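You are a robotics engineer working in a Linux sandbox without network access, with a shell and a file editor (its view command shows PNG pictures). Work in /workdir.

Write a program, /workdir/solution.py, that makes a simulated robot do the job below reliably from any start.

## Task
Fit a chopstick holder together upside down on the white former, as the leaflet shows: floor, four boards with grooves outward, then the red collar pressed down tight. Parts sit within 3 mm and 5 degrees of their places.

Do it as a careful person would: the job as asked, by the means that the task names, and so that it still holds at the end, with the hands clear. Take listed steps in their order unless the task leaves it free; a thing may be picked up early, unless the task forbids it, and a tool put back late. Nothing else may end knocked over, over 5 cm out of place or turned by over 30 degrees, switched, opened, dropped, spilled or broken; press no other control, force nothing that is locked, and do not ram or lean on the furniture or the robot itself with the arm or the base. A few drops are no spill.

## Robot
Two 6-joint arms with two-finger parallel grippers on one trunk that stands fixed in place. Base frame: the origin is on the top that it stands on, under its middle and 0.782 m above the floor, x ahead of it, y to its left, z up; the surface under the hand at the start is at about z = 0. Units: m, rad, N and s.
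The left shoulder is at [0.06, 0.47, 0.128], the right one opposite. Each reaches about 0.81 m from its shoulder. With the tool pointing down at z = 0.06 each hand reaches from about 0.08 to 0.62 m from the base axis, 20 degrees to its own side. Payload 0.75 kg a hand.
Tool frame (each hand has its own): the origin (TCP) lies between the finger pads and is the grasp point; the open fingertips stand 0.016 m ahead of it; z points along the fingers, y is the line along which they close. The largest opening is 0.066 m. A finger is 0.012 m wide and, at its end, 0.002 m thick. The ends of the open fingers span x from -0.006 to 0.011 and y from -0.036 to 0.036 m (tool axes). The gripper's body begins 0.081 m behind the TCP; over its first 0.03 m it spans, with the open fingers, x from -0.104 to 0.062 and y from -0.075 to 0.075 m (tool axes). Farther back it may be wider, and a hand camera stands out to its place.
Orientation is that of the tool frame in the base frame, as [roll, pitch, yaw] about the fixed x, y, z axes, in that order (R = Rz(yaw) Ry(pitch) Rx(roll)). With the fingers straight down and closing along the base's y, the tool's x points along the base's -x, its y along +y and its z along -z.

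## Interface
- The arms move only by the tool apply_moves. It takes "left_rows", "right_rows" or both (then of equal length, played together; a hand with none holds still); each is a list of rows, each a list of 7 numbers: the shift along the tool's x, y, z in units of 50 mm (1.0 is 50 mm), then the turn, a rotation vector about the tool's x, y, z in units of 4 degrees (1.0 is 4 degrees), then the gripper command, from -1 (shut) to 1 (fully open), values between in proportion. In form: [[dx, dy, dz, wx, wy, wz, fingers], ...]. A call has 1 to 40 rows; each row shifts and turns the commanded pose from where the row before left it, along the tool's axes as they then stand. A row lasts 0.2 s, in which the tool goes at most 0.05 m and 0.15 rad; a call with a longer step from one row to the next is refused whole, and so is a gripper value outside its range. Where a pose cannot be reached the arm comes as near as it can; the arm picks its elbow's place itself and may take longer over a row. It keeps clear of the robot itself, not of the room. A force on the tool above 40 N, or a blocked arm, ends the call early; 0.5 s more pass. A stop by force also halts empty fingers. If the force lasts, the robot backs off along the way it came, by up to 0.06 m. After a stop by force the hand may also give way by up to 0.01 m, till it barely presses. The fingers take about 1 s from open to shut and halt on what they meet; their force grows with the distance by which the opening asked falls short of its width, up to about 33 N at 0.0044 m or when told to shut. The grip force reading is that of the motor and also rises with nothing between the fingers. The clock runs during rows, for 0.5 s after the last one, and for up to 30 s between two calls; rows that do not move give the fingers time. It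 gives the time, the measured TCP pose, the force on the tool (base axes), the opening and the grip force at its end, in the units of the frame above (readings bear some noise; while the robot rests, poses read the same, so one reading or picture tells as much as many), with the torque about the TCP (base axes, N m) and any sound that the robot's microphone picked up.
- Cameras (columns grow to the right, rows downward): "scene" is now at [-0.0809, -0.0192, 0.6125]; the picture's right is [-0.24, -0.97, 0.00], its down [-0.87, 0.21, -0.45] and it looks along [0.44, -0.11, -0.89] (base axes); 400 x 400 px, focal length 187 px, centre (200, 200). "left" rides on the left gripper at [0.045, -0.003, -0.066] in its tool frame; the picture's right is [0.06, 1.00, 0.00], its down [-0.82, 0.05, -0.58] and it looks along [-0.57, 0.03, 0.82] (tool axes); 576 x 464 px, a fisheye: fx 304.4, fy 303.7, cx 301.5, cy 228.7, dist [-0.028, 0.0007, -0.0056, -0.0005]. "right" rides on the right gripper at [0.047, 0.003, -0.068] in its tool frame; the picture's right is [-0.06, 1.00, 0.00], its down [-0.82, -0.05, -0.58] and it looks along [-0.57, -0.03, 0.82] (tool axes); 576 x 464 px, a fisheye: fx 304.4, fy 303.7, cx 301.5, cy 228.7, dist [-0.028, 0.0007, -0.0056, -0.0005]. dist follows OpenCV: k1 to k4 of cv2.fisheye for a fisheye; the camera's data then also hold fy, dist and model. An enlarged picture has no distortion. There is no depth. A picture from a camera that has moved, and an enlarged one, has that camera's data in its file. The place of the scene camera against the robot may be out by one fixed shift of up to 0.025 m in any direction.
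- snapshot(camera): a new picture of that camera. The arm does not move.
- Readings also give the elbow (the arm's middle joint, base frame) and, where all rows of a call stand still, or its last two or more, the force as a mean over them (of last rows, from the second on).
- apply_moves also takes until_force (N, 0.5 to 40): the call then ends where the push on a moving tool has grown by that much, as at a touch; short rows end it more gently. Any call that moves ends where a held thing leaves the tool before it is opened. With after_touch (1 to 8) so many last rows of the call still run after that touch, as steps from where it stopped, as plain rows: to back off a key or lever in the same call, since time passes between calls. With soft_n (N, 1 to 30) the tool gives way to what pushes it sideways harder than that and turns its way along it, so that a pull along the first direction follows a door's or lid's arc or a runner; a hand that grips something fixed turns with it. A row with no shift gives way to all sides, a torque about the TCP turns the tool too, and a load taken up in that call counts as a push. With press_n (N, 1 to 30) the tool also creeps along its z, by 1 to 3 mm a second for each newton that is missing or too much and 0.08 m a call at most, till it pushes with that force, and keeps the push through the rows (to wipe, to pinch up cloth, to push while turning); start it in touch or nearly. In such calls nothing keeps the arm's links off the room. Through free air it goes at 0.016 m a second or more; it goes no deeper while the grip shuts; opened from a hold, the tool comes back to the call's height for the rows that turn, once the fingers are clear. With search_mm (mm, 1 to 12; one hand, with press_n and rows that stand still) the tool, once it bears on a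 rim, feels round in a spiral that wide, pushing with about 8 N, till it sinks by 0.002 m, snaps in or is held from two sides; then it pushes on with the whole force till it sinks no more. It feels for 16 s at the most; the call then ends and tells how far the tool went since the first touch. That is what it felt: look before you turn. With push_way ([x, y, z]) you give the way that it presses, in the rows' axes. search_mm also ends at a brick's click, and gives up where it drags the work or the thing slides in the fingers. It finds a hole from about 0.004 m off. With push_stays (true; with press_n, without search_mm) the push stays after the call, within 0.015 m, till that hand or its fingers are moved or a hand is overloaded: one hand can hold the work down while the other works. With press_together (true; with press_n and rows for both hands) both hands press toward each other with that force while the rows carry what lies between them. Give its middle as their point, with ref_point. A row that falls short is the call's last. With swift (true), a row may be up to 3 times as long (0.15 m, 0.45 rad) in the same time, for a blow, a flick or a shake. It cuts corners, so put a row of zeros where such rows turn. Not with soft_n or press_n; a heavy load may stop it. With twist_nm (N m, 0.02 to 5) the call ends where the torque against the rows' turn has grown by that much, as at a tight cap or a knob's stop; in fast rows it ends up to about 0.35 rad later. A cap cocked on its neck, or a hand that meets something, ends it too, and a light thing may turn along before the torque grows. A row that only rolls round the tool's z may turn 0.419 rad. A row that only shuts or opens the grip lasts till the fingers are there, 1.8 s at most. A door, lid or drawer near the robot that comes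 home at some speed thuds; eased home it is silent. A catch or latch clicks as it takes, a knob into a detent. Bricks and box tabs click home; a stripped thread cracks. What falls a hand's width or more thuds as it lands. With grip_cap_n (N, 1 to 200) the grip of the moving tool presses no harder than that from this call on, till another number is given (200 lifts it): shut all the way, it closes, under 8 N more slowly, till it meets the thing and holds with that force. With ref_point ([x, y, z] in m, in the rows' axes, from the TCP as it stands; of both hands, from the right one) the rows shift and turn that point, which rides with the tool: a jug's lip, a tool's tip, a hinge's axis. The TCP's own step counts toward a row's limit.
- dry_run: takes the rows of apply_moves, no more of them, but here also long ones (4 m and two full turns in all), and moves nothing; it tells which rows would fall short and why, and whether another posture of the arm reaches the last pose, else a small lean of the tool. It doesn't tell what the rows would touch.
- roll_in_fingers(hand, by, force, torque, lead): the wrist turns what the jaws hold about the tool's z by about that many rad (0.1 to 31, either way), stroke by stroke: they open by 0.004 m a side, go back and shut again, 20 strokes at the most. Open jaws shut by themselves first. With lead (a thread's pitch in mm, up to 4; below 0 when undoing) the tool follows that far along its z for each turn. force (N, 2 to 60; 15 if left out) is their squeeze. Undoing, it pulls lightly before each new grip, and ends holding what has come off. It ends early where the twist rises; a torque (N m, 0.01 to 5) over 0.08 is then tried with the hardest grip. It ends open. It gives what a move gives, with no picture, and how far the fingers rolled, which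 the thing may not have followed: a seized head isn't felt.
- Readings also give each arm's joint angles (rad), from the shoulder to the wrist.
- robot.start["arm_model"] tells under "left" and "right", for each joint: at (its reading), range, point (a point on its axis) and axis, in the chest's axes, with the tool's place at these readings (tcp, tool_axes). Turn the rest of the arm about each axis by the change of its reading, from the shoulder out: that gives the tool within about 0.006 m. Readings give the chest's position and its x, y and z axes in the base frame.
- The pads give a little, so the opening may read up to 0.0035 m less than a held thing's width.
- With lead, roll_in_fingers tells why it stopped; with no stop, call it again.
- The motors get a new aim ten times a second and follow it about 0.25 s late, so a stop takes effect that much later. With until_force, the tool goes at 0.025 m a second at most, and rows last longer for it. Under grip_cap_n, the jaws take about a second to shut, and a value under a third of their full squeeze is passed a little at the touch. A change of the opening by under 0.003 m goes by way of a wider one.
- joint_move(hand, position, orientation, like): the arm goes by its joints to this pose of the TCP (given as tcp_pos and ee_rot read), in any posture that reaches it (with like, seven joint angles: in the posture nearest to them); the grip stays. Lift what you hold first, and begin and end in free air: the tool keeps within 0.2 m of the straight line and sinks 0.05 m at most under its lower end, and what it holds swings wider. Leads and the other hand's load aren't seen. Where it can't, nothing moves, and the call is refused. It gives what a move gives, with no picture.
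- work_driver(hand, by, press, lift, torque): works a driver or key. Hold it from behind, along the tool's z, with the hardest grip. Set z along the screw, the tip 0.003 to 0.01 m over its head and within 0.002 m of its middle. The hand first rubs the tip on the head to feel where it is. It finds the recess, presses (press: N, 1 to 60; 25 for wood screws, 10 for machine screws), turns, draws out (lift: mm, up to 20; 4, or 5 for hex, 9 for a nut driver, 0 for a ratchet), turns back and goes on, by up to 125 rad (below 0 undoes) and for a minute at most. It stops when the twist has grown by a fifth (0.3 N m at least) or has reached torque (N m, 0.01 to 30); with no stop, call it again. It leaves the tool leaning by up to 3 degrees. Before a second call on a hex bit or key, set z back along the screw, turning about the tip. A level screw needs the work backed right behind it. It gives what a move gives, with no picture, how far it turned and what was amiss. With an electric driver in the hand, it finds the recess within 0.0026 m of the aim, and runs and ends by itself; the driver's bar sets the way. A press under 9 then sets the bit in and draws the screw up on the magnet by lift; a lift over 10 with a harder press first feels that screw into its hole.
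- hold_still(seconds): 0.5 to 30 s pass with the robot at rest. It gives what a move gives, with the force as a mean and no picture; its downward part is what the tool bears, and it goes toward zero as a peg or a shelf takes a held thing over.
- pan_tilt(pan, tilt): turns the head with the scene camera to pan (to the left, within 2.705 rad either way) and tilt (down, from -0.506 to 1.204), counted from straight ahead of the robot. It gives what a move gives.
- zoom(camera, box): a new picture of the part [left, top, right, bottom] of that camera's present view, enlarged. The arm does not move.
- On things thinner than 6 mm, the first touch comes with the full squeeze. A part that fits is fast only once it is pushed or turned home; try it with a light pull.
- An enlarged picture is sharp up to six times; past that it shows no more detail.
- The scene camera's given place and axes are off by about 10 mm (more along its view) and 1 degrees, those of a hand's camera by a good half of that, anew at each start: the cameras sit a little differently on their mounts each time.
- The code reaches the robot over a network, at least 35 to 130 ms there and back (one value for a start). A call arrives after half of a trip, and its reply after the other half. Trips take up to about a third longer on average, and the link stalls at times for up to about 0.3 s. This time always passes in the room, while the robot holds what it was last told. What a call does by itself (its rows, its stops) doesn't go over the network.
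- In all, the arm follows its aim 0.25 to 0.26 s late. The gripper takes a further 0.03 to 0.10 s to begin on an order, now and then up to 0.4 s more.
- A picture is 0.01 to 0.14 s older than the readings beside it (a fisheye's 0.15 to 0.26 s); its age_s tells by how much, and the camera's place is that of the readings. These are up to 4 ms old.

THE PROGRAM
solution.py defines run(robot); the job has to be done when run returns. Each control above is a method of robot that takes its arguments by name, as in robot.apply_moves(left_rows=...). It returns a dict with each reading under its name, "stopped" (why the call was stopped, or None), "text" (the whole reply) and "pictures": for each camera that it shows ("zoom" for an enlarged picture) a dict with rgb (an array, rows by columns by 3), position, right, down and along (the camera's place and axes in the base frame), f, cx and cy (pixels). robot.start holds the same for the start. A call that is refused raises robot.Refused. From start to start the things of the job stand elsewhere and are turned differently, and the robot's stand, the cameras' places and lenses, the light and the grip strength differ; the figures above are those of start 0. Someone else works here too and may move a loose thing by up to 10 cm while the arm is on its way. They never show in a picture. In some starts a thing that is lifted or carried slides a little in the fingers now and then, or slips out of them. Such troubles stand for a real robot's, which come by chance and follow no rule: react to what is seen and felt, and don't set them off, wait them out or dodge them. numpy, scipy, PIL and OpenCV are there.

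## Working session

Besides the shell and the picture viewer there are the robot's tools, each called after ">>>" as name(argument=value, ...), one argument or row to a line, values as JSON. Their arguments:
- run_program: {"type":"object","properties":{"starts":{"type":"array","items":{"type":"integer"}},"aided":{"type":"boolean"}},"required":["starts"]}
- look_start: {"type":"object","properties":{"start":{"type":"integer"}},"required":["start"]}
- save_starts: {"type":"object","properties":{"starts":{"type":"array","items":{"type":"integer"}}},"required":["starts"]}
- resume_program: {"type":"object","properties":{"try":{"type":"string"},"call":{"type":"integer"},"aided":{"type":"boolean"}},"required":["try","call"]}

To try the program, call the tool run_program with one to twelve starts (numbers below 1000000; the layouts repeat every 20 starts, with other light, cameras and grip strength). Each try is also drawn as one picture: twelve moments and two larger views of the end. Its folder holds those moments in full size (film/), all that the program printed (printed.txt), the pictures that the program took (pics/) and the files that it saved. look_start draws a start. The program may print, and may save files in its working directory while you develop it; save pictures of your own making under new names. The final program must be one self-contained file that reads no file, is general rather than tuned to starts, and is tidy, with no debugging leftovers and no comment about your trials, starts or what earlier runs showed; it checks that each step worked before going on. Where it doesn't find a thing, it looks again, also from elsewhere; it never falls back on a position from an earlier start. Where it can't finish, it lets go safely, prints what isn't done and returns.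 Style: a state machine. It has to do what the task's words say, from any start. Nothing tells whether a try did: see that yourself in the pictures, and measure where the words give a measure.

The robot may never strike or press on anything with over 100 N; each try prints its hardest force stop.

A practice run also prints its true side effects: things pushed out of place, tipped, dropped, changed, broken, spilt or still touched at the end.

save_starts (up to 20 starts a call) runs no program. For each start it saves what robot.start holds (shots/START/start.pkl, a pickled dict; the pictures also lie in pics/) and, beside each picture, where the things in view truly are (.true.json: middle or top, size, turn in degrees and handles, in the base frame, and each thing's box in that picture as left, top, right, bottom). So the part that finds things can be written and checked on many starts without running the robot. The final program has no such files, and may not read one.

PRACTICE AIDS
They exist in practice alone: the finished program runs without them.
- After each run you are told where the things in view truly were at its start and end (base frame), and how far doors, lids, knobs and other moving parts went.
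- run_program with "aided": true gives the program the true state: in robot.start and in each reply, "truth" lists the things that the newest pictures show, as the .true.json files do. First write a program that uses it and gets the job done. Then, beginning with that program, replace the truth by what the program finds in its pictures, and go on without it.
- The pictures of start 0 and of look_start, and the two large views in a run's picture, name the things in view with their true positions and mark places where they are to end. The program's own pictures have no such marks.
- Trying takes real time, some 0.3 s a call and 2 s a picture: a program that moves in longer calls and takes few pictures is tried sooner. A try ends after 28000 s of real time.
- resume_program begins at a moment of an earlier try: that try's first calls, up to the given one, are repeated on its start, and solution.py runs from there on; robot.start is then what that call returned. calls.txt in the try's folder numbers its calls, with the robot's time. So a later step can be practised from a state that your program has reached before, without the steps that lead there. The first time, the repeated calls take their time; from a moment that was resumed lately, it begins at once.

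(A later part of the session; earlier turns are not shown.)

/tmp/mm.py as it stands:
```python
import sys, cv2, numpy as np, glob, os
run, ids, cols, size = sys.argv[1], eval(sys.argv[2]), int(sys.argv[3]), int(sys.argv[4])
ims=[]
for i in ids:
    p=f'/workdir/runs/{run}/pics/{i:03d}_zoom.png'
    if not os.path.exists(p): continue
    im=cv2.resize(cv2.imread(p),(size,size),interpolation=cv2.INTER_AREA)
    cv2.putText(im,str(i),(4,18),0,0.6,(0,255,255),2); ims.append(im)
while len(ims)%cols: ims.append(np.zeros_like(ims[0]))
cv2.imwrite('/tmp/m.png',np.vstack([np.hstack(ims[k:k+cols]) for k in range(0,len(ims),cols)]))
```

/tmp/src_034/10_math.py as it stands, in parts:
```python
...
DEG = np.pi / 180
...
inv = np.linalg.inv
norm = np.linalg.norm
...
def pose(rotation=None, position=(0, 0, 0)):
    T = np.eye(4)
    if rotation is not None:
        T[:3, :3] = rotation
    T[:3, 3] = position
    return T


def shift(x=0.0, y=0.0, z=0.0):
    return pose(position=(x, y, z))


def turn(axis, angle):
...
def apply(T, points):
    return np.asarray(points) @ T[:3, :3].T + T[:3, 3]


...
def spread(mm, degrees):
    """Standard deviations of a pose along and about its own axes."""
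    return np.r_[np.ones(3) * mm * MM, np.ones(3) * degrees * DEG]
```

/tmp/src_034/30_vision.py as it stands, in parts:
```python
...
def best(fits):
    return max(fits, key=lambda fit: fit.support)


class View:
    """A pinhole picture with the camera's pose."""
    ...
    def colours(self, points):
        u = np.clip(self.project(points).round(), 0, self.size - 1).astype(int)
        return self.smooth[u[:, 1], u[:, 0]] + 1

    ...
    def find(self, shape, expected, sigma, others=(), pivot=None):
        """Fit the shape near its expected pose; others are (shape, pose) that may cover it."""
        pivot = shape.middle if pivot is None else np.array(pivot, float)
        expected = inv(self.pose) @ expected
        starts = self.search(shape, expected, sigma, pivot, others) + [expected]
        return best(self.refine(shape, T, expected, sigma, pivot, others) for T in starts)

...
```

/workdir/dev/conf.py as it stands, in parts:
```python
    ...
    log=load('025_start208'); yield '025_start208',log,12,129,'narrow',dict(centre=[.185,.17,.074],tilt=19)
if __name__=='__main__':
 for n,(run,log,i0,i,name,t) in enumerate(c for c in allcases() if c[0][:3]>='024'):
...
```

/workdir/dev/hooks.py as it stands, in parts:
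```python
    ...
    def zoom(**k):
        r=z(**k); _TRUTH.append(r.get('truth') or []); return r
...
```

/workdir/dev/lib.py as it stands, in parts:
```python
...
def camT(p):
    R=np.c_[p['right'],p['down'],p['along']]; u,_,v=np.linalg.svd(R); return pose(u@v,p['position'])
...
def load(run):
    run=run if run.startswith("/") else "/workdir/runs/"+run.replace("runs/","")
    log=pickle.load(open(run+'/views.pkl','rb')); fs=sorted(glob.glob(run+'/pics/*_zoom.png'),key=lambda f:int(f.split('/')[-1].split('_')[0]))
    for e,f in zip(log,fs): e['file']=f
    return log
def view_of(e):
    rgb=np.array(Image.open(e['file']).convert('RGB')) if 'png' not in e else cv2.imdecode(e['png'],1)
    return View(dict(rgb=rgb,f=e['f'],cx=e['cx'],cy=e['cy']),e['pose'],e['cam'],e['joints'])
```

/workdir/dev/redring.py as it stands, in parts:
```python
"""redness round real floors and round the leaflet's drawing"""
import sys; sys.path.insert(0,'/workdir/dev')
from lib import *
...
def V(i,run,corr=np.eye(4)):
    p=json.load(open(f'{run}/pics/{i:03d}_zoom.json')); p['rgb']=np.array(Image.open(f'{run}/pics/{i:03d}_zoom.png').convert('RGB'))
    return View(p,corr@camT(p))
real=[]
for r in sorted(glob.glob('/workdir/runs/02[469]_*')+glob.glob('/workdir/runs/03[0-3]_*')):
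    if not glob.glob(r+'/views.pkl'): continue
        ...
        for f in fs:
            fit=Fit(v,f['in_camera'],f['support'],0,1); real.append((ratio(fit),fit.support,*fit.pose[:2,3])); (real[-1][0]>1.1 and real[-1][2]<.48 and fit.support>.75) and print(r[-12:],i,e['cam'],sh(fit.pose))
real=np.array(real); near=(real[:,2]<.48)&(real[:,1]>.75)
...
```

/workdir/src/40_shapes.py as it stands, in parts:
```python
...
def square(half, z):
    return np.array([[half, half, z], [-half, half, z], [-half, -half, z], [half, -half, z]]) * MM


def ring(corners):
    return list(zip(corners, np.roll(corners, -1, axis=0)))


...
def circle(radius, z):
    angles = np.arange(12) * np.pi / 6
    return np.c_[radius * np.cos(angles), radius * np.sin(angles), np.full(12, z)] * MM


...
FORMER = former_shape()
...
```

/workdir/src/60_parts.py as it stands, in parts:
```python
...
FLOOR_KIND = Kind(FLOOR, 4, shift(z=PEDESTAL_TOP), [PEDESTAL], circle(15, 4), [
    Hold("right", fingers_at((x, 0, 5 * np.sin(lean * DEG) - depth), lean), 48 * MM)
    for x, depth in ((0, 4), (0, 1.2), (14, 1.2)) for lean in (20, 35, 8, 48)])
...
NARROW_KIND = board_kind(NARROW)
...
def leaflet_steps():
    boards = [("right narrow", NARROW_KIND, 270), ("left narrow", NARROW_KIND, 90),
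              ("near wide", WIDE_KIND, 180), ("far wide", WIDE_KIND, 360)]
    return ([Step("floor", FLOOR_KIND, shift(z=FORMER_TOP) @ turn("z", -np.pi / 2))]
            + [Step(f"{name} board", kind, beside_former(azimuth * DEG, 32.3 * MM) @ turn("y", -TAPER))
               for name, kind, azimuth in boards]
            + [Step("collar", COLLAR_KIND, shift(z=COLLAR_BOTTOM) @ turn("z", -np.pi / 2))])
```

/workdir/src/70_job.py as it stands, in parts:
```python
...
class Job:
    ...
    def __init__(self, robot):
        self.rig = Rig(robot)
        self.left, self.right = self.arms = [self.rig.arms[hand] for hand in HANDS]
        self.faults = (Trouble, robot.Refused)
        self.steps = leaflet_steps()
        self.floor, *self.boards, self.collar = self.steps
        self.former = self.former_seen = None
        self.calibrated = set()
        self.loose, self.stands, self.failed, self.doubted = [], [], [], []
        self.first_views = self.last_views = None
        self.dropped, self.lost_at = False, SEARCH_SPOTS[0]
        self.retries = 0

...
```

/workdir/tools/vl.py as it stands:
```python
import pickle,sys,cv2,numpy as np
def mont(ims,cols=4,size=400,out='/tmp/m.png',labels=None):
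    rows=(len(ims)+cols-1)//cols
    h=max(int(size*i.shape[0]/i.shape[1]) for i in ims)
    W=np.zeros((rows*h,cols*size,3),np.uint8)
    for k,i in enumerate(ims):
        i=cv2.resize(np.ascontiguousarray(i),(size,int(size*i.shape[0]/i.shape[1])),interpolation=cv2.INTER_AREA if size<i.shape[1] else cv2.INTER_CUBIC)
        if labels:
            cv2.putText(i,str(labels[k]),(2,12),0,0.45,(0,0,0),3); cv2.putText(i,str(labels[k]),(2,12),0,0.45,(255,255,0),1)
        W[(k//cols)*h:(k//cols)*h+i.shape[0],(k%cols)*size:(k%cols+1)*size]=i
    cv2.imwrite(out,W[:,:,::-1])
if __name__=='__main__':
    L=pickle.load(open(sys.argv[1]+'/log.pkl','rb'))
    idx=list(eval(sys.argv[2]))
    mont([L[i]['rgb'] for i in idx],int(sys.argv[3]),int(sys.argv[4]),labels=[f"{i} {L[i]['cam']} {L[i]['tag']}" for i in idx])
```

>>> run_program(
  starts=[600,602,605,606,607,608,609,612,613,617,618,619],
)

```text
start 600: the program ran to its end; ended at 700 s after 455 calls; force stops 0; side effects: none; picture: runs/036_start600/film.png
truly, at the start (base frame, m): narrow side board middle [0.251, 0.103, 0.068], turned -87.0 degrees; narrow side board middle [0.369, -0.331, 0.068], turned -94.0 degrees; wide side board middle [0.411, 0.112, 0.068], turned -87.0 degrees; wide side board middle [0.331, 0.108, 0.068], turned -87.0 degrees; floor piece middle [0.282, 0.01, 0.028], turned -87.0 degrees; clamping collar middle [0.262, -0.324, 0.018], turned 4.0 degrees; gluing former middle [0.325, -0.15, 0.06], turned -90.0 degrees; rough wooden holder middle [0.285, 0.27, 0.032], turned -160.0 degrees; rough wooden holder middle [0.37, 0.29, 0.032], turned -162.0 degrees; parts board middle [0.329, 0.062, 0.014], turned -87.0 degrees; rough wooden holder middle [0.455, 0.315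, 0.032], turned -157.0 degrees; holder leaflet middle [0.614, -0.074, 0.133], turned -87.0 degrees; parts board middle [0.283, -0.361, 0.014], turned -94.0 degrees; rough wooden holder middle [0.58, 0.25, 0.059], turned -62.0 degrees; rough wooden holder middle [0.35, 0.44, 0.032], turned -110.0 degrees; rough wooden holder middle [0.525, -0.381, 0.059], turned -82.0 degrees
truly, at the end (base frame, m): narrow side board middle [0.325, -0.121, 0.073], turned 180.0 degrees; narrow side board middle [0.325, -0.179, 0.073], turned 0.0 degrees; wide side board middle [0.354, -0.15, 0.073], turned 90.0 degrees; wide side board middle [0.296, -0.15, 0.073], turned -90.0 degrees; floor piece middle [0.325, -0.15, 0.116], turned -90.0 degrees; clamping collar middle [0.325, -0.15, 0.071], turned 90.0 degrees; rough wooden holder middle [0.35, 0.44, 0.032], turned -110.0 degrees; grinder switch middle [0.448, -0.596, 0.068], slid to -0.0 (shut 0.0, open 0.012); rough wooden holder middle [0.285, 0.27, 0.032], turned -160.0 degrees; speed dial middle [0.339, -0.618, 0.025], turned to 90.0 degrees (shut 0.0, open 180.0); rough wooden holder middle [0.37, 0.29, 0.032], turned -162.0 degrees; angle grinder middle [0.414, -0.587, 0.034], turned -4.0 degrees; hand brush middle [0.32, 0.63, 0.039], turned -82.0 degrees; parts board middle [0.283, -0.361, 0.014], turned -94.0 degrees; rough wooden holder middle [0.455, 0.315, 0.032], turned -157.0 degrees; mounted sanding disc middle [0.535, -0.522, 0.05], turned -4.0 degrees
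truly, parts that move: sanding pad turns from 0 (shut) to 360 (open) degrees: -0 at the start, -0 to -0 on the way, -0 at the end; grinder switch slides from 0 (shut) to 12 (open) mm: -0 at the start, -0 to -0 on the way, -0 at the end; speed dial turns from 0 (shut) to 180 (open) degrees: 90 at the start, 90 to 90 on the way, 90 at the end
The holder is fitted together.

start 602: the program ran to its end; ended at 723 s after 471 calls; force stops 0; side effects: none; picture: runs/036_start602/film.png
truly, at the start (base frame, m): narrow side board middle [0.23, 0.092, 0.068], turned -84.0 degrees; narrow side board middle [0.385, -0.34, 0.068], turned -92.0 degrees; wide side board middle [0.389, 0.108, 0.068], turned -84.0 degrees; wide side board middle [0.31, 0.1, 0.068], turned -84.0 degrees; floor piece middle [0.265, 0.0, 0.028], turned -84.0 degrees; clamping collar middle [0.238, -0.398, 0.018], turned 82.0 degrees; gluing former middle [0.325, -0.15, 0.06], turned -90.0 degrees; parts board middle [0.31, 0.055, 0.014], turned -84.0 degrees; rough wooden holder middle [0.285, 0.27, 0.032], turned -160.0 degrees; rough wooden holder middle [0.37, 0.29, 0.032], turned -162.0 degrees; rough wooden holder middle [0.455, 0.315, 0.032], turned -157.0 degrees; rough wooden holder middle [0.58, 0.25, 0.059], turned -62.0 degrees; holder leaflet middle [0.601, -0.072, 0.133], turned -83.0 degrees; rough wooden holder middle [0.35, 0.44, 0.032], turned -110.0 degrees; parts board middle [0.3, -0.372, 0.014], turned -92.0 degrees; rough wooden holder middle [0.525, -0.381, 0.059], turned -82.0 degrees
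truly, at the end (base frame, m): narrow side board middle [0.325, -0.121, 0.073], turned 180.0 degrees; narrow side board middle [0.325, -0.179, 0.073], turned 0.0 degrees; wide side board middle [0.354, -0.15, 0.073], turned 90.0 degrees; wide side board middle [0.296, -0.15, 0.073], turned -90.0 degrees; floor piece middle [0.325, -0.15, 0.116], turned -90.0 degrees; clamping collar middle [0.325, -0.15, 0.071], turned -90.0 degrees; rough wooden holder middle [0.35, 0.44, 0.032], turned -110.0 degrees; grinder switch middle [0.448, -0.596, 0.068], slid to -0.0 (shut 0.0, open 0.012); rough wooden holder middle [0.285, 0.27, 0.032], turned -160.0 degrees; speed dial middle [0.339, -0.618, 0.025], turned to 90.0 degrees (shut 0.0, open 180.0); rough wooden holder middle [0.37, 0.29, 0.032], turned -162.0 degrees; angle grinder middle [0.414, -0.587, 0.034], turned -4.0 degrees; parts board middle [0.3, -0.372, 0.014], turned -92.0 degrees; hand brush middle [0.32, 0.63, 0.039], turned -82.0 degrees; rough wooden holder middle [0.455, 0.315, 0.032], turned -157.0 degrees; mounted sanding disc middle [0.535, -0.522, 0.05], turned -4.0 degrees
truly, parts that move: grinder switch slides from 0 (shut) to 12 (open) mm: -0 at the start, -0 to -0 on the way, -0 at the end; sanding pad turns from 0 (shut) to 360 (open) degrees: -0 at the start, -0 to -0 on the way, -0 at the end; speed dial turns from 0 (shut) to 180 (open) degrees: 90 at the start, 90 to 90 on the way, 90 at the end
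The holder is fitted together.

start 605: the program ran to its end; ended at 662 s after 415 calls; force stops 0; side effects: none; picture: runs/036_start605/film.png
truly, at the start (base frame, m): narrow side board middle [0.185, 0.161, 0.068], turned -87.0 degrees; narrow side board middle [0.347, -0.281, 0.068], turned -93.0 degrees; wide side board middle [0.345, 0.168, 0.068], turned -87.0 degrees; wide side board middle [0.265, 0.164, 0.068], turned -87.0 degrees; floor piece middle [0.214, 0.067, 0.028], turned -87.0 degrees; clamping collar middle [0.233, -0.375, 0.018], turned 58.0 degrees; gluing former middle [0.275, -0.1, 0.06], turned -90.0 degrees; holder leaflet middle [0.512, -0.011, 0.133], turned -88.0 degrees; rough wooden holder middle [0.32, 0.34, 0.032], turned -162.0 degrees; rough wooden holder middle [0.405, 0.365, 0.032], turned -157.0 degrees; rough wooden holder middle [0.235, 0.32, 0.032], turned -160.0 degrees; rough wooden holder middle [0.53, 0.3, 0.059], turned -62.0 degrees; rough wooden holder middle [0.3, 0.49, 0.032], turned -110.0 degrees; parts board middle [0.262, 0.119, 0.014], turned -87.0 degrees; wood chip middle [0.49, 0.444, 0.004], turned 108.0 degrees; wood chip middle [0.475, 0.5, 0.003], turned 134.0 degrees
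truly, at the end (base frame, m): narrow side board middle [0.275, -0.071, 0.073], turned 180.0 degrees; narrow side board middle [0.275, -0.129, 0.073], turned 0.0 degrees; wide side board middle [0.304, -0.1, 0.073], turned 90.0 degrees; wide side board middle [0.246, -0.1, 0.073], turned -90.0 degrees; floor piece middle [0.275, -0.1, 0.116], turned -90.0 degrees; clamping collar middle [0.275, -0.1, 0.071], turned -90.0 degrees; grinder switch middle [0.398, -0.546, 0.068], slid to -0.0 (shut 0.0, open 0.012); rough wooden holder middle [0.32, 0.34, 0.032], turned -162.0 degrees; rough wooden holder middle [0.235, 0.32, 0.032], turned -160.0 degrees; angle grinder middle [0.364, -0.537, 0.034], turned -4.0 degrees; rough wooden holder middle [0.3, 0.49, 0.032], turned -110.0 degrees; speed dial middle [0.289, -0.568, 0.025], turned to 90.0 degrees (shut 0.0, open 180.0); rough wooden holder middle [0.405, 0.365, 0.032], turned -157.0 degrees; sanding pad middle [0.485, -0.483, 0.049], turned to -0.0 degrees (shut 0.0, open 360.0); mounted sanding disc middle [0.485, -0.472, 0.05], turned -4.0 degrees; rough wooden holder middle [0.475, -0.331, 0.059], turned -82.0 degrees
truly, parts that move: grinder switch slides from 0 (shut) to 12 (open) mm: -0 at the start, -0 to -0 on the way, -0 at the end; sanding pad turns from 0 (shut) to 360 (open) degrees: -0 at the start, -0 to -0 on the way, -0 at the end; speed dial turns from 0 (shut) to 180 (open) degrees: 90 at the start, 90 to 90 on the way, 90 at the end
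The holder is fitted together.

start 606: the program ran to its end; ended at 762 s after 515 calls; force stops 0; side effects: none; picture: runs/036_start606/film.png
truly, at the start (base frame, m): narrow side board middle [0.224, 0.21, 0.068], turned -92.0 degrees; narrow side board middle [0.398, -0.247, 0.068], turned -93.0 degrees; wide side board middle [0.384, 0.203, 0.068], turned -92.0 degrees; wide side board middle [0.304, 0.207, 0.068], turned -92.0 degrees; floor piece middle [0.246, 0.114, 0.028], turned -92.0 degrees; clamping collar middle [0.215, -0.359, 0.017], turned 171.0 degrees; grinder switch middle [0.448, -0.496, 0.068], slid to -0.0 (shut 0.0, open 0.012); angle grinder middle [0.414, -0.487, 0.034], turned -4.0 degrees; speed dial middle [0.339, -0.518, 0.025], turned to 90.0 degrees (shut 0.0, open 180.0); sanding pad middle [0.535, -0.432, 0.049], turned to -0.0 degrees (shut 0.0, open 360.0); mounted sanding disc middle [0.535, -0.422, 0.05], turned -4.0 degrees; rough wooden holder middle [0.525, -0.281, 0.059], turned -82.0 degrees; rough wooden holder middle [0.285, 0.37, 0.032], turned -160.0 degrees; parts board middle [0.312, -0.278, 0.014], turned -93.0 degrees; rough wooden holder middle [0.37, 0.39, 0.032], turned -162.0 degrees; parts board middle [0.298, 0.162, 0.014], turned -92.0 degrees
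truly, at the end (base frame, m): narrow side board middle [0.325, -0.021, 0.073], turned -180.0 degrees; narrow side board middle [0.325, -0.079, 0.073], turned 0.0 degrees; wide side board middle [0.354, -0.05, 0.073], turned 90.0 degrees; wide side board middle [0.296, -0.05, 0.073], turned -90.0 degrees; floor piece middle [0.325, -0.05, 0.116], turned -90.0 degrees; clamping collar middle [0.325, -0.05, 0.07], turned 90.0 degrees; rough wooden holder middle [0.285, 0.37, 0.032], turned -160.0 degrees; speed dial middle [0.339, -0.518, 0.025], turned to 90.0 degrees (shut 0.0, open 180.0); rough wooden holder middle [0.37, 0.39, 0.032], turned -162.0 degrees; grinder switch middle [0.448, -0.496, 0.068], slid to -0.0 (shut 0.0, open 0.012); angle grinder middle [0.414, -0.487, 0.034], turned -4.0 degrees; rough wooden holder middle [0.35, 0.54, 0.032], turned -110.0 degrees; rough wooden holder middle [0.455, 0.415, 0.032], turned -157.0 degrees; sanding pad middle [0.535, -0.432, 0.049], turned to -0.0 degrees (shut 0.0, open 360.0); mounted sanding disc middle [0.535, -0.422, 0.05], turned -4.0 degrees; parts board middle [0.312, -0.278, 0.014], turned -93.0 degrees
truly, parts that move: grinder switch slides from 0 (shut) to 12 (open) mm: -0 at the start, -0 to -0 on the way, -0 at the end; speed dial turns from 0 (shut) to 180 (open) degrees: 90 at the start, 90 to 90 on the way, 90 at the end; sanding pad turns from 0 (shut) to 360 (open) degrees: -0 at the start, -0 to -0 on the way, -0 at the end
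The holder is fitted together.

start 607: the program ran to its end; ended at 630 s after 421 calls; force stops 0; side effects: none; picture: runs/036_start607/film.png
truly, at the start (base frame, m): narrow side board middle [0.239, 0.216, 0.068], turned -95.0 degrees; narrow side board middle [0.381, -0.238, 0.068], turned -79.0 degrees; wide side board middle [0.399, 0.201, 0.068], turned -95.0 degrees; wide side board middle [0.319, 0.209, 0.068], turned -95.0 degrees; floor piece middle [0.256, 0.119, 0.028], turned -95.0 degrees; clamping collar middle [0.234, -0.321, 0.018], turned -141.0 degrees; grinder switch middle [0.448, -0.496, 0.068], slid to -0.0 (shut 0.0, open 0.012); angle grinder middle [0.414, -0.487, 0.034], turned -4.0 degrees; speed dial middle [0.339, -0.518, 0.025], turned to 90.0 degrees (shut 0.0, open 180.0); sanding pad middle [0.535, -0.432, 0.049], turned to -0.0 degrees (shut 0.0, open 360.0); mounted sanding disc middle [0.535, -0.422, 0.05], turned -4.0 degrees; rough wooden holder middle [0.37, 0.39, 0.032], turned -162.0 degrees; rough wooden holder middle [0.285, 0.37, 0.032], turned -160.0 degrees; rough wooden holder middle [0.455, 0.415, 0.032], turned -157.0 degrees; rough wooden holder middle [0.525, -0.281, 0.059], turned -82.0 degrees; parts board middle [0.31, 0.165, 0.014], turned -95.0 degrees
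truly, at the end (base frame, m): narrow side board middle [0.325, -0.021, 0.073], turned 180.0 degrees; narrow side board middle [0.325, -0.079, 0.073], turned 0.0 degrees; wide side board middle [0.354, -0.05, 0.073], turned 90.0 degrees; wide side board middle [0.296, -0.05, 0.073], turned -90.0 degrees; floor piece middle [0.325, -0.05, 0.116], turned -90.0 degrees; clamping collar middle [0.325, -0.05, 0.071], turned -90.0 degrees; rough wooden holder middle [0.285, 0.37, 0.032], turned -160.0 degrees; grinder switch middle [0.448, -0.496, 0.068], slid to -0.0 (shut 0.0, open 0.012); speed dial middle [0.339, -0.518, 0.025], turned to 90.0 degrees (shut 0.0, open 180.0); rough wooden holder middle [0.37, 0.39, 0.032], turned -162.0 degrees; angle grinder middle [0.414, -0.487, 0.034], turned -4.0 degrees; rough wooden holder middle [0.35, 0.54, 0.032], turned -110.0 degrees; rough wooden holder middle [0.455, 0.415, 0.032], turned -157.0 degrees; sanding pad middle [0.535, -0.432, 0.049], turned to -0.0 degrees (shut 0.0, open 360.0); mounted sanding disc middle [0.535, -0.422, 0.05], turned -4.0 degrees; parts board middle [0.305, -0.289, 0.014], turned -79.0 degrees
truly, parts that move: grinder switch slides from 0 (shut) to 12 (open) mm: -0 at the start, -0 to -0 on the way, -0 at the end; speed dial turns from 0 (shut) to 180 (open) degrees: 90 at the start, 90 to 90 on the way, 90 at the end; sanding pad turns from 0 (shut) to 360 (open) degrees: -0 at the start, -0 to -0 on the way, -0 at the end
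The holder is fitted together.

start 608: the program ran to its end; ended at 719 s after 465 calls; force stops 0; side effects: none; picture: runs/036_start608/film.png
truly, at the start (base frame, m): narrow side board middle [0.18, 0.173, 0.068], turned -91.0 degrees; narrow side board middle [0.38, -0.293, 0.068], turned -93.0 degrees; wide side board middle [0.34, 0.171, 0.068], turned -91.0 degrees; wide side board middle [0.26, 0.172, 0.068], turned -91.0 degrees; floor piece middle [0.204, 0.078, 0.028], turned -91.0 degrees; clamping collar middle [0.172, -0.305, 0.018], turned 143.0 degrees; gluing former middle [0.275, -0.1, 0.06], turned -90.0 degrees; rough wooden holder middle [0.32, 0.34, 0.032], turned -162.0 degrees; rough wooden holder middle [0.405, 0.365, 0.032], turned -157.0 degrees; parts board middle [0.255, 0.127, 0.014], turned -91.0 degrees; holder leaflet middle [0.546, -0.041, 0.133], turned -93.0 degrees; rough wooden holder middle [0.235, 0.32, 0.032], turned -160.0 degrees; rough wooden holder middle [0.53, 0.3, 0.059], turned -62.0 degrees; rough wooden holder middle [0.3, 0.49, 0.032], turned -110.0 degrees; wood chip middle [0.49, 0.444, 0.004], turned 108.0 degrees; wood chip middle [0.545, 0.429, 0.003], turned -12.0 degrees
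truly, at the end (base frame, m): narrow side board middle [0.275, -0.071, 0.073], turned 180.0 degrees; narrow side board middle [0.275, -0.129, 0.073], turned 0.0 degrees; wide side board middle [0.304, -0.1, 0.073], turned 90.0 degrees; wide side board middle [0.246, -0.1, 0.073], turned -90.0 degrees; floor piece middle [0.275, -0.1, 0.116], turned -90.0 degrees; clamping collar middle [0.275, -0.1, 0.071], turned 90.0 degrees; grinder switch middle [0.398, -0.546, 0.068], slid to -0.0 (shut 0.0, open 0.012); rough wooden holder middle [0.32, 0.34, 0.032], turned -162.0 degrees; angle grinder middle [0.364, -0.537, 0.034], turned -4.0 degrees; speed dial middle [0.289, -0.568, 0.025], turned to 90.0 degrees (shut 0.0, open 180.0); rough wooden holder middle [0.235, 0.32, 0.032], turned -160.0 degrees; rough wooden holder middle [0.3, 0.49, 0.032], turned -110.0 degrees; rough wooden holder middle [0.405, 0.365, 0.032], turned -157.0 degrees; sanding pad middle [0.485, -0.482, 0.049], turned to -0.0 degrees (shut 0.0, open 360.0); mounted sanding disc middle [0.485, -0.472, 0.05], turned -4.0 degrees; parts board middle [0.294, -0.324, 0.014], turned -93.0 degrees
truly, parts that move: grinder switch slides from 0 (shut) to 12 (open) mm: -0 at the start, -0 to -0 on the way, -0 at the end; sanding pad turns from 0 (shut) to 360 (open) degrees: -0 at the start, -0 to -0 on the way, -0 at the end; speed dial turns from 0 (shut) to 180 (open) degrees: 90 at the start, 90 to 90 on the way, 90 at the end
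The holder is fitted together.

start 609: the program ran to its end; ended at 677 s after 432 calls; force stops 0; side effects: none; picture: runs/036_start609/film.png
truly, at the start (base frame, m): narrow side board middle [0.26, 0.198, 0.068], turned -89.0 degrees; narrow side board middle [0.432, -0.221, 0.068], turned -89.0 degrees; wide side board middle [0.42, 0.2, 0.068], turned -89.0 degrees; wide side board middle [0.34, 0.199, 0.068], turned -89.0 degrees; floor piece middle [0.287, 0.103, 0.028], turned -89.0 degrees; clamping collar middle [0.218, -0.218, 0.017], turned 11.0 degrees; gluing former middle [0.325, -0.05, 0.06], turned -90.0 degrees; rough wooden holder middle [0.37, 0.39, 0.032], turned -162.0 degrees; rough wooden holder middle [0.285, 0.37, 0.032], turned -160.0 degrees; parts board middle [0.336, 0.154, 0.014], turned -89.0 degrees; rough wooden holder middle [0.455, 0.415, 0.032], turned -157.0 degrees; rough wooden holder middle [0.35, 0.54, 0.032], turned -110.0 degrees; rough wooden holder middle [0.58, 0.35, 0.059], turned -62.0 degrees; parts board middle [0.348, -0.257, 0.014], turned -89.0 degrees; holder leaflet middle [0.617, -0.012, 0.133], turned -89.0 degrees; wood chip middle [0.54, 0.494, 0.004], turned 108.0 degrees
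truly, at the end (base frame, m): narrow side board middle [0.325, -0.021, 0.073], turned -180.0 degrees; narrow side board middle [0.325, -0.079, 0.073], turned 0.0 degrees; wide side board middle [0.354, -0.05, 0.073], turned 90.0 degrees; wide side board middle [0.296, -0.05, 0.073], turned -90.0 degrees; floor piece middle [0.325, -0.05, 0.116], turned -90.0 degrees; clamping collar middle [0.325, -0.05, 0.071], turned 90.0 degrees; rough wooden holder middle [0.285, 0.37, 0.032], turned -160.0 degrees; grinder switch middle [0.448, -0.496, 0.068], slid to -0.0 (shut 0.0, open 0.012); speed dial middle [0.339, -0.518, 0.025], turned to 90.0 degrees (shut 0.0, open 180.0); rough wooden holder middle [0.37, 0.39, 0.032], turned -162.0 degrees; angle grinder middle [0.414, -0.487, 0.034], turned -4.0 degrees; rough wooden holder middle [0.35, 0.54, 0.032], turned -110.0 degrees; rough wooden holder middle [0.455, 0.415, 0.032], turned -157.0 degrees; sanding pad middle [0.535, -0.432, 0.049], turned to -0.0 degrees (shut 0.0, open 360.0); mounted sanding disc middle [0.535, -0.422, 0.05], turned -4.0 degrees; parts board middle [0.348, -0.257, 0.014], turned -89.0 degrees
truly, parts that move: grinder switch slides from 0 (shut) to 12 (open) mm: -0 at the start, -0 to -0 on the way, -0 at the end; sanding pad turns from 0 (shut) to 360 (open) degrees: -0 at the start, -0 to -0 on the way, -0 at the end; speed dial turns from 0 (shut) to 180 (open) degrees: 90 at the start, 90 to 90 on the way, 90 at the end
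The holder is fitted together.

start 612: the program ran to its end; ended at 1661 s after 806 calls; force stops 0; side effects: none; picture: runs/036_start612/film.png
truly, at the start (base frame, m): narrow side board middle [0.214, 0.17, 0.068], turned -90.0 degrees; narrow side board middle [0.355, -0.295, 0.068], turned -89.0 degrees; wide side board middle [0.374, 0.171, 0.068], turned -90.0 degrees; wide side board middle [0.294, 0.171, 0.068], turned -90.0 degrees; floor piece middle [0.24, 0.075, 0.028], turned -90.0 degrees; clamping collar middle [0.122, -0.278, 0.016], turned -174.0 degrees; gluing former middle [0.275, -0.1, 0.06], turned -90.0 degrees; holder leaflet middle [0.566, -0.026, 0.133], turned -87.0 degrees; rough wooden holder middle [0.32, 0.34, 0.032], turned -162.0 degrees; rough wooden holder middle [0.235, 0.32, 0.032], turned -160.0 degrees; rough wooden holder middle [0.405, 0.365, 0.032], turned -157.0 degrees; parts board middle [0.29, 0.126, 0.014], turned -90.0 degrees; rough wooden holder middle [0.53, 0.3, 0.059], turned -62.0 degrees; rough wooden holder middle [0.3, 0.49, 0.032], turned -110.0 degrees; rough wooden holder middle [0.475, -0.331, 0.059], turned -82.0 degrees; parts board middle [0.271, -0.331, 0.014], turned -89.0 degrees
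truly, at the end (base frame, m): narrow side board middle [0.275, -0.071, 0.073], turned 180.0 degrees; narrow side board middle [0.275, -0.13, 0.073], turned 0.0 degrees; wide side board middle [0.304, -0.099, 0.073], turned 90.0 degrees; wide side board middle [0.245, -0.1, 0.073], turned -90.0 degrees; floor piece middle [0.275, -0.1, 0.116], turned -90.0 degrees; clamping collar middle [0.122, -0.278, 0.016], turned -174.0 degrees; grinder switch middle [0.398, -0.546, 0.068], slid to -0.0 (shut 0.0, open 0.012); rough wooden holder middle [0.32, 0.34, 0.032], turned -162.0 degrees; rough wooden holder middle [0.235, 0.32, 0.032], turned -160.0 degrees; speed dial middle [0.289, -0.568, 0.025], turned to 90.0 degrees (shut 0.0, open 180.0); rough wooden holder middle [0.3, 0.49, 0.032], turned -110.0 degrees; angle grinder middle [0.364, -0.537, 0.034], turned -4.0 degrees; rough wooden holder middle [0.405, 0.365, 0.032], turned -157.0 degrees; sanding pad middle [0.485, -0.483, 0.049], turned to -0.0 degrees (shut 0.0, open 360.0); mounted sanding disc middle [0.485, -0.472, 0.05], turned -4.0 degrees; parts board middle [0.271, -0.331, 0.014], turned -89.0 degrees
truly, parts that move: grinder switch slides from 0 (shut) to 12 (open) mm: -0 at the start, -0 to -0 on the way, -0 at the end; sanding pad turns from 0 (shut) to 360 (open) degrees: -0 at the start, -0 to -0 on the way, -0 at the end; speed dial turns from 0 (shut) to 180 (open) degrees: 90 at the start, 90 to 90 on the way, 90 at the end
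Trouble in SURVEY: the right narrow board is not to be seen
Trouble in SURVEY: the right narrow board is not to be seen
Trouble in SURVEY: the right narrow board is not to be seen
Trouble in SURVEY: the right narrow board is not to be seen
Trouble in SURVEY: the right narrow board is not to be seen
Not in place: right narrow board, near wide board, collar.

start 613: the program ran to its end; ended at 666 s after 436 calls; force stops 0; side effects: none; picture: runs/036_start613/film.png
truly, at the start (base frame, m): narrow side board middle [0.285, 0.118, 0.068], turned -95.0 degrees; narrow side board middle [0.432, -0.316, 0.068], turned -92.0 degrees; wide side board middle [0.444, 0.103, 0.068], turned -95.0 degrees; wide side board middle [0.364, 0.111, 0.068], turned -95.0 degrees; floor piece middle [0.301, 0.021, 0.028], turned -95.0 degrees; clamping collar middle [0.274, -0.418, 0.018], turned -17.0 degrees; gluing former middle [0.325, -0.15, 0.06], turned -90.0 degrees; rough wooden holder middle [0.285, 0.27, 0.032], turned -160.0 degrees; parts board middle [0.355, 0.066, 0.014], turned -95.0 degrees; rough wooden holder middle [0.37, 0.29, 0.032], turned -162.0 degrees; rough wooden holder middle [0.455, 0.315, 0.032], turned -157.0 degrees; holder leaflet middle [0.612, -0.098, 0.133], turned -89.0 degrees; parts board middle [0.346, -0.347, 0.014], turned -92.0 degrees; rough wooden holder middle [0.58, 0.25, 0.059], turned -62.0 degrees; rough wooden holder middle [0.35, 0.44, 0.032], turned -110.0 degrees; rough wooden holder middle [0.525, -0.381, 0.059], turned -82.0 degrees
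truly, at the end (base frame, m): narrow side board middle [0.325, -0.121, 0.073], turned -180.0 degrees; narrow side board middle [0.325, -0.179, 0.073], turned 0.0 degrees; wide side board middle [0.354, -0.15, 0.073], turned 90.0 degrees; wide side board middle [0.296, -0.15, 0.073], turned -90.0 degrees; floor piece middle [0.325, -0.15, 0.116], turned -90.0 degrees; clamping collar middle [0.325, -0.15, 0.071], turned 90.0 degrees; rough wooden holder middle [0.35, 0.44, 0.032], turned -110.0 degrees; grinder switch middle [0.448, -0.596, 0.068], slid to -0.0 (shut 0.0, open 0.012); rough wooden holder middle [0.285, 0.27, 0.032], turned -160.0 degrees; speed dial middle [0.339, -0.618, 0.025], turned to 90.0 degrees (shut 0.0, open 180.0); rough wooden holder middle [0.37, 0.29, 0.032], turned -162.0 degrees; angle grinder middle [0.414, -0.587, 0.034], turned -4.0 degrees; hand brush middle [0.32, 0.63, 0.039], turned -82.0 degrees; parts board middle [0.346, -0.348, 0.014], turned -92.0 degrees; rough wooden holder middle [0.455, 0.315, 0.032], turned -157.0 degrees; mounted sanding disc middle [0.535, -0.522, 0.05], turned -4.0 degrees
truly, parts that move: grinder switch slides from 0 (shut) to 12 (open) mm: -0 at the start, -0 to -0 on the way, -0 at the end; sanding pad turns from 0 (shut) to 360 (open) degrees: -0 at the start, -0 to -0 on the way, -0 at the end; speed dial turns from 0 (shut) to 180 (open) degrees: 90 at the start, 90 to 90 on the way, 90 at the end
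The holder is fitted together.

start 617: the program ran to its end; ended at 632 s after 392 calls; force stops 0; side effects: none; picture: runs/036_start617/film.png
truly, at the start (base frame, m): narrow side board middle [0.303, 0.099, 0.068], turned -86.0 degrees; narrow side board middle [0.402, -0.343, 0.068], turned -93.0 degrees; wide side board middle [0.463, 0.109, 0.068], turned -86.0 degrees; wide side board middle [0.383, 0.104, 0.068], turned -86.0 degrees; floor piece middle [0.334, 0.006, 0.028], turned -86.0 degrees; clamping collar middle [0.222, -0.385, 0.018], turned 121.0 degrees; gluing former middle [0.325, -0.15, 0.06], turned -90.0 degrees; rough wooden holder middle [0.285, 0.27, 0.032], turned -160.0 degrees; rough wooden holder middle [0.37, 0.29, 0.032], turned -162.0 degrees; parts board middle [0.381, 0.059, 0.014], turned -86.0 degrees; rough wooden holder middle [0.455, 0.315, 0.032], turned -157.0 degrees; holder leaflet middle [0.623, -0.06, 0.133], turned -90.0 degrees; rough wooden holder middle [0.58, 0.25, 0.059], turned -62.0 degrees; rough wooden holder middle [0.35, 0.44, 0.032], turned -110.0 degrees; parts board middle [0.316, -0.374, 0.014], turned -93.0 degrees; rough wooden holder middle [0.525, -0.381, 0.059], turned -82.0 degrees
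truly, at the end (base frame, m): narrow side board middle [0.325, -0.121, 0.073], turned 180.0 degrees; narrow side board middle [0.325, -0.179, 0.073], turned 0.0 degrees; wide side board middle [0.354, -0.15, 0.073], turned 90.0 degrees; wide side board middle [0.296, -0.15, 0.073], turned -90.0 degrees; floor piece middle [0.325, -0.15, 0.116], turned -90.0 degrees; clamping collar middle [0.325, -0.15, 0.071], turned 90.0 degrees; rough wooden holder middle [0.35, 0.44, 0.032], turned -110.0 degrees; grinder switch middle [0.448, -0.596, 0.068], slid to -0.0 (shut 0.0, open 0.012); speed dial middle [0.339, -0.618, 0.025], turned to 90.0 degrees (shut 0.0, open 180.0); rough wooden holder middle [0.285, 0.27, 0.032], turned -160.0 degrees; rough wooden holder middle [0.37, 0.29, 0.032], turned -162.0 degrees; angle grinder middle [0.414, -0.587, 0.034], turned -4.0 degrees; parts board middle [0.316, -0.374, 0.014], turned -93.0 degrees; hand brush middle [0.32, 0.63, 0.039], turned -82.0 degrees; rough wooden holder middle [0.455, 0.315, 0.032], turned -157.0 degrees; mounted sanding disc middle [0.535, -0.522, 0.05], turned -4.0 degrees
truly, parts that move: grinder switch slides from 0 (shut) to 12 (open) mm: -0 at the start, -0 to -0 on the way, -0 at the end; sanding pad turns from 0 (shut) to 360 (open) degrees: -0 at the start, -0 to -0 on the way, -0 at the end; speed dial turns from 0 (shut) to 180 (open) degrees: 90 at the start, 90 to 90 on the way, 90 at the end
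The holder is fitted together.

start 618: the program ran to its end; ended at 628 s after 428 calls; force stops 0; side effects: none; picture: runs/036_start618/film.png
truly, at the start (base frame, m): narrow side board middle [0.234, 0.161, 0.068], turned -93.0 degrees; narrow side board middle [0.357, -0.299, 0.068], turned -98.0 degrees; wide side board middle [0.394, 0.153, 0.068], turned -93.0 degrees; wide side board middle [0.314, 0.157, 0.068], turned -93.0 degrees; floor piece middle [0.254, 0.065, 0.028], turned -93.0 degrees; clamping collar middle [0.165, -0.304, 0.018], turned 28.0 degrees; gluing former middle [0.275, -0.1, 0.06], turned -90.0 degrees; rough wooden holder middle [0.32, 0.34, 0.032], turned -162.0 degrees; rough wooden holder middle [0.235, 0.32, 0.032], turned -160.0 degrees; rough wooden holder middle [0.405, 0.365, 0.032], turned -157.0 degrees; parts board middle [0.307, 0.112, 0.014], turned -93.0 degrees; rough wooden holder middle [0.53, 0.3, 0.059], turned -62.0 degrees; holder leaflet middle [0.565, -0.035, 0.133], turned -89.0 degrees; rough wooden holder middle [0.3, 0.49, 0.032], turned -110.0 degrees; wood chip middle [0.49, 0.444, 0.004], turned 108.0 degrees; wood chip middle [0.546, 0.429, 0.003], turned -12.0 degrees
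truly, at the end (base frame, m): narrow side board middle [0.275, -0.071, 0.073], turned 180.0 degrees; narrow side board middle [0.275, -0.129, 0.073], turned 0.0 degrees; wide side board middle [0.304, -0.1, 0.073], turned 90.0 degrees; wide side board middle [0.246, -0.1, 0.073], turned -90.0 degrees; floor piece middle [0.275, -0.1, 0.116], turned -90.0 degrees; clamping collar middle [0.275, -0.1, 0.071], turned -90.0 degrees; grinder switch middle [0.398, -0.546, 0.068], slid to -0.0 (shut 0.0, open 0.012); rough wooden holder middle [0.32, 0.34, 0.032], turned -162.0 degrees; angle grinder middle [0.364, -0.537, 0.034], turned -4.0 degrees; rough wooden holder middle [0.235, 0.32, 0.032], turned -160.0 degrees; rough wooden holder middle [0.3, 0.49, 0.032], turned -110.0 degrees; speed dial middle [0.289, -0.568, 0.025], turned to 90.0 degrees (shut 0.0, open 180.0); rough wooden holder middle [0.405, 0.365, 0.032], turned -157.0 degrees; sanding pad middle [0.485, -0.483, 0.049], turned to -0.0 degrees (shut 0.0, open 360.0); mounted sanding disc middle [0.485, -0.472, 0.05], turned -4.0 degrees; rough wooden holder middle [0.475, -0.331, 0.059], turned -82.0 degrees
truly, parts that move: grinder switch slides from 0 (shut) to 12 (open) mm: -0 at the start, -0 to -0 on the way, -0 at the end; sanding pad turns from 0 (shut) to 360 (open) degrees: -0 at the start, -0 to -0 on the way, -0 at the end; speed dial turns from 0 (shut) to 180 (open) degrees: 90 at the start, 90 to 90 on the way, 90 at the end
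The holder is fitted together.

start 619: the program ran to its end; ended at 669 s after 426 calls; force stops 0; side effects: none; picture: runs/036_start619/film.png
truly, at the start (base frame, m): narrow side board middle [0.304, 0.053, 0.068], turned -93.0 degrees; narrow side board middle [0.426, -0.359, 0.068], turned -87.0 degrees; wide side board middle [0.464, 0.043, 0.068], turned -93.0 degrees; wide side board middle [0.384, 0.048, 0.068], turned -93.0 degrees; floor piece middle [0.324, -0.044, 0.028], turned -93.0 degrees; clamping collar middle [0.264, -0.466, 0.018], turned -124.0 degrees; gluing former middle [0.325, -0.2, 0.06], turned -90.0 degrees; parts board middle [0.377, 0.003, 0.014], turned -93.0 degrees; rough wooden holder middle [0.285, 0.22, 0.032], turned -160.0 degrees; rough wooden holder middle [0.37, 0.24, 0.032], turned -162.0 degrees; rough wooden holder middle [0.455, 0.265, 0.032], turned -157.0 degrees; rough wooden holder middle [0.58, 0.2, 0.059], turned -62.0 degrees; holder leaflet middle [0.624, -0.148, 0.133], turned -92.0 degrees; parts board middle [0.343, -0.398, 0.014], turned -87.0 degrees; rough wooden holder middle [0.35, 0.39, 0.032], turned -110.0 degrees; rough wooden holder middle [0.525, -0.431, 0.059], turned -82.0 degrees
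truly, at the end (base frame, m): narrow side board middle [0.325, -0.171, 0.073], turned 180.0 degrees; narrow side board middle [0.325, -0.229, 0.073], turned 0.0 degrees; wide side board middle [0.354, -0.2, 0.073], turned 90.0 degrees; wide side board middle [0.296, -0.2, 0.073], turned -90.0 degrees; floor piece middle [0.325, -0.2, 0.116], turned -90.0 degrees; clamping collar middle [0.325, -0.2, 0.071], turned 90.0 degrees; rough wooden holder middle [0.35, 0.39, 0.032], turned -110.0 degrees; hand brush middle [0.32, 0.58, 0.039], turned -82.0 degrees; parts board middle [0.343, -0.398, 0.014], turned -87.0 degrees; grinder switch middle [0.448, -0.646, 0.068], slid to -0.0 (shut 0.0, open 0.012); rough wooden holder middle [0.285, 0.22, 0.032], turned -160.0 degrees; speed dial middle [0.339, -0.668, 0.025], turned to 90.0 degrees (shut 0.0, open 180.0); rough wooden holder middle [0.37, 0.24, 0.032], turned -162.0 degrees; angle grinder middle [0.414, -0.637, 0.034], turned -4.0 degrees; rough wooden holder middle [0.525, -0.431, 0.059], turned -82.0 degrees; mounted sanding disc middle [0.535, -0.572, 0.05], turned -4.0 degrees
truly, parts that move: sanding pad turns from 0 (shut) to 360 (open) degrees: -0 at the start, -0 to -0 on the way, -0 at the end; grinder switch slides from 0 (shut) to 12 (open) mm: -0 at the start, -0 to -0 on the way, -0 at the end; speed dial turns from 0 (shut) to 180 (open) degrees: 90 at the start, 90 to 90 on the way, 90 at the end
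The holder is fitted together.
```

```bash
cd /workdir; python3 - <<'E'
import json,glob,numpy as np
out=[];head=[]
for f in sorted(glob.glob('/workdir/runs/036_start612/pics/*zoom.json'),key=lambda f:int(f.split('/')[-1].split('_')[0])):
    p=json.load(open(f)); n=int(f.split('/')[-1].split('_')[0]); P=np.array(p['position'])
    if P[2]>.55: head.append(n)
    for k,e in enumerate(((.275,-.1,.268),(.255,-.13,.26))):
        if np.linalg.norm(P-e)<.018: out.append(f'{n}{"ab"[k]}')
print(' '.join(out)); print([h for h in head if h-1 not in head and h-2 not in head])
E
```

```text
106a 160a 220a 223b 237a 304a 307b 321a 381a 395a 398b 416a 494a 497b 526a 603a 619a 695a 707a 789a 802a
[6, 56, 401, 490, 500, 599, 606, 690, 698, 785, 792]
```

```bash
cd /workdir && python3 /tmp/mm.py 036_start612 "[220,223,304,381,395,398,494,497]" 4 340
```

```text
(no output)
```

View /tmp/m.png

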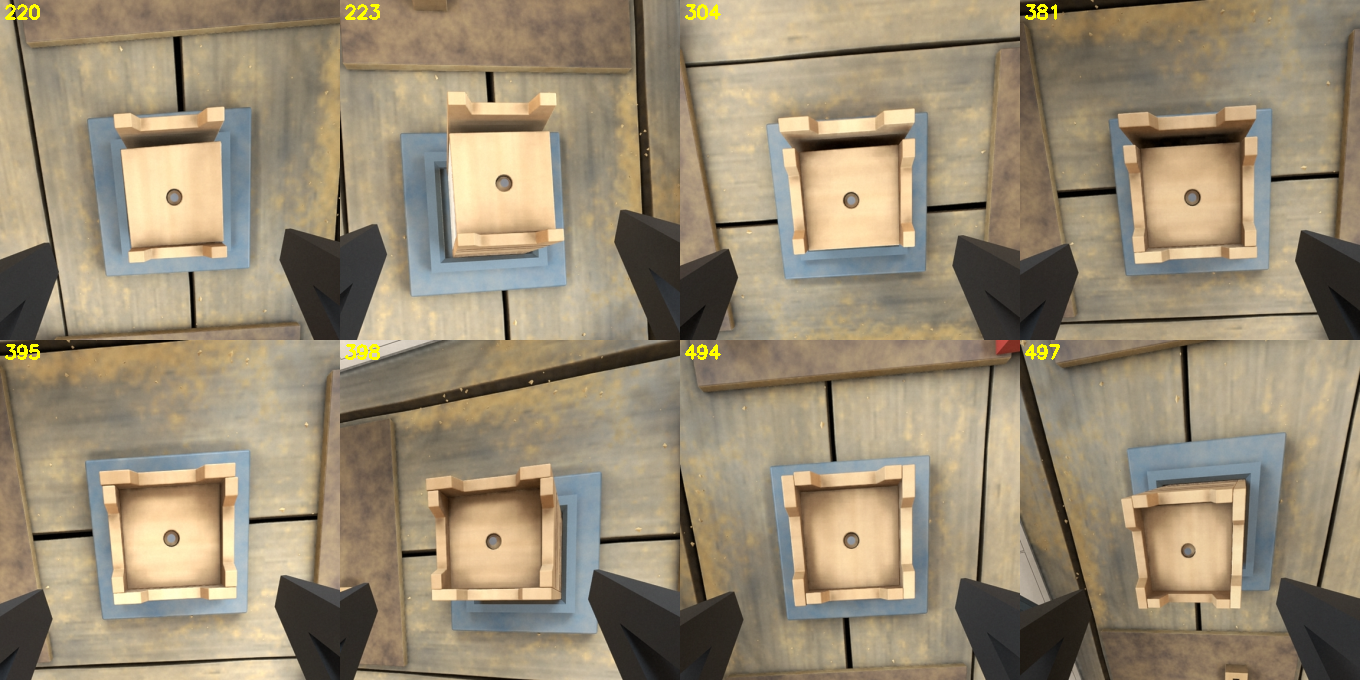

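```bash
cd /workdir && cat > dev/pale.py <<'E'
"""edge support and red/blue ratio of parts in review pictures"""
import sys; sys.path.insert(0,'/workdir/dev')
from lib import *
def V(i,run):
    p=json.load(open(f'{run}/pics/{i:03d}_zoom.json')); p['rgb']=np.array(Image.open(f'{run}/pics/{i:03d}_zoom.png').convert('RGB'))
    return View(p,camT(p))
def rb(v,P):
    c=np.median(v.colours(P),axis=0); return c[0]/c[2]
PLATE=np.concatenate([np.linspace(a,b,3,endpoint=False) for a,b in ring(square(56,13.3))])
def review_view(i,run='/workdir/runs/036_start612',F=shift(.275,-.1,0)):
    v=V(i,run); steps=leaflet_steps(); oth=[(s.kind.shape,F@s.seat) for s in steps[:5]]
    for sg in (spread(12,[3,3,6]),spread(3,1)):
        f=best(v.find(FORMER,F@turn('z',a*DEG),sg,oth) for a in (-5,0,5)); v.pose=F@inv(f.in_camera)
    return v,steps,F,f
if __name__=='__main__':
  for i in (395,398,494,497):
    v,steps,F,f=review_view(i); out=[]
    for s in steps[1:5]:
        oth=[(FORMER,F)]+[(t.kind.shape,F@t.seat) for t in steps[:5] if t is not s]
        g=best(v.find(s.kind.shape,F@s.seat@turn('y',l*DEG),spread([.4,1.5,1],[.5,2,.7]),oth,(0,0,0)) for l in (0,3,9,15,21))
        out.append('%.2f/%.2f'%(g.support,rb(v,apply(g.pose,s.kind.top))))
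    print(i,'former %.2f'%f.support,*out,'floor %.2f plate %.2f'%(rb(v,apply(F,circle(15,118))),rb(v,apply(F,PLATE))))
  rows=[]
  for r in sorted(glob.glob('/workdir/runs/02[469]_*')+glob.glob('/workdir/runs/03[0-35]_*')):
    if not glob.glob(r+'/views.pkl'): continue
    log=load(r); tops=[];sup=[];pl=[];bare=[];fl=[]
    for e in log:
        if e['tag']=='calibrate' and e['cam']=='right':
            f=max((f for f in e['fits'] if f['shape']=='FORMER'),key=lambda f:f['support']); v=view_of(e); v.pose=f['pose']
            if f['support']>.75: bare.append(rb(v,apply(v.pose@f['in_camera'],circle(15,114)))); pl.append(rb(v,apply(v.pose@f['in_camera'],PLATE)))
        if e['tag']!='review': continue
        v=view_of(e); B=[f for f in e['fits'] if f['shape'] in('NARROW','WIDE')]
        fl+=[rb(v,apply(v.pose@f['in_camera'],FLOOR_KIND.top)) for f in e['fits'] if f['shape']=='FLOOR']
        for k in range(0,len(B),5):
            f=max(B[k:k+5],key=lambda f:f['support'])
            if f['support']>.62: tops.append(rb(v,apply(v.pose@f['in_camera'],NARROW_KIND.top))); sup.append(f['support'])
    if tops: rows.append([np.percentile(tops,8),np.median(tops),max(fl),np.median(bare),np.median(pl),np.percentile(sup,8)])
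  rows=np.array(rows); print('low top, med top, floor, bare, plate, low support',len(rows)); print(rows[np.argsort(rows[:,1])][[0,1,2,3,4,5,-3,-2,-1]]); print(rows.min(0),rows.max(0))
  q=rows[:,:4]/rows[:,3:4]; print('vs bare',q.min(0),q.max(0)); q=rows[:,:4]/rows[:,4:5]; print('vs plate',q.min(0),q.max(0))
E
python3 dev/pale.py
```

```text
395 former 0.90 0.89/1.33 0.90/1.42 0.91/1.26 0.89/1.49 floor 1.45 plate 0.85
398 former 0.89 0.57/1.50 0.89/1.57 0.72/1.43 0.89/1.55 floor 1.54 plate 0.97
494 former 0.87 0.87/1.47 0.89/1.51 0.90/1.40 0.91/1.50 floor 1.50 plate 0.85
497 former 0.96 0.61/1.51 0.89/1.55 0.80/1.39 0.85/1.51 floor 1.52 plate 1.00
low top, med top, floor, bare, plate, low support 50
[[0.91 0.92 1.06 1.06 0.96 0.63]
 [1.46 1.51 1.54 0.96 0.82 0.85]
 [1.47 1.54 1.57 0.95 0.82 0.87]
 [1.49 1.54 1.56 0.97 0.87 0.85]
 [1.54 1.59 1.63 1.01 0.89 0.84]
 [1.58 1.62 1.65 1.01 0.91 0.84]
 [1.48 2.03 1.24 1.22 1.1  0.72]
 [1.95 2.04 1.25 1.23 1.09 0.86]
 [1.96 2.07 2.09 1.22 1.09 0.83]]
[0.91 0.92 1.05 0.95 0.82 0.63] [1.96 2.07 2.09 1.23 1.1  0.89]
vs bare [0.86 0.87 1.   1.  ] [1.75 1.84 1.89 1.  ]
vs plate [0.95 0.96 1.05 0.98] [1.86 1.94 2.09 1.17]
```

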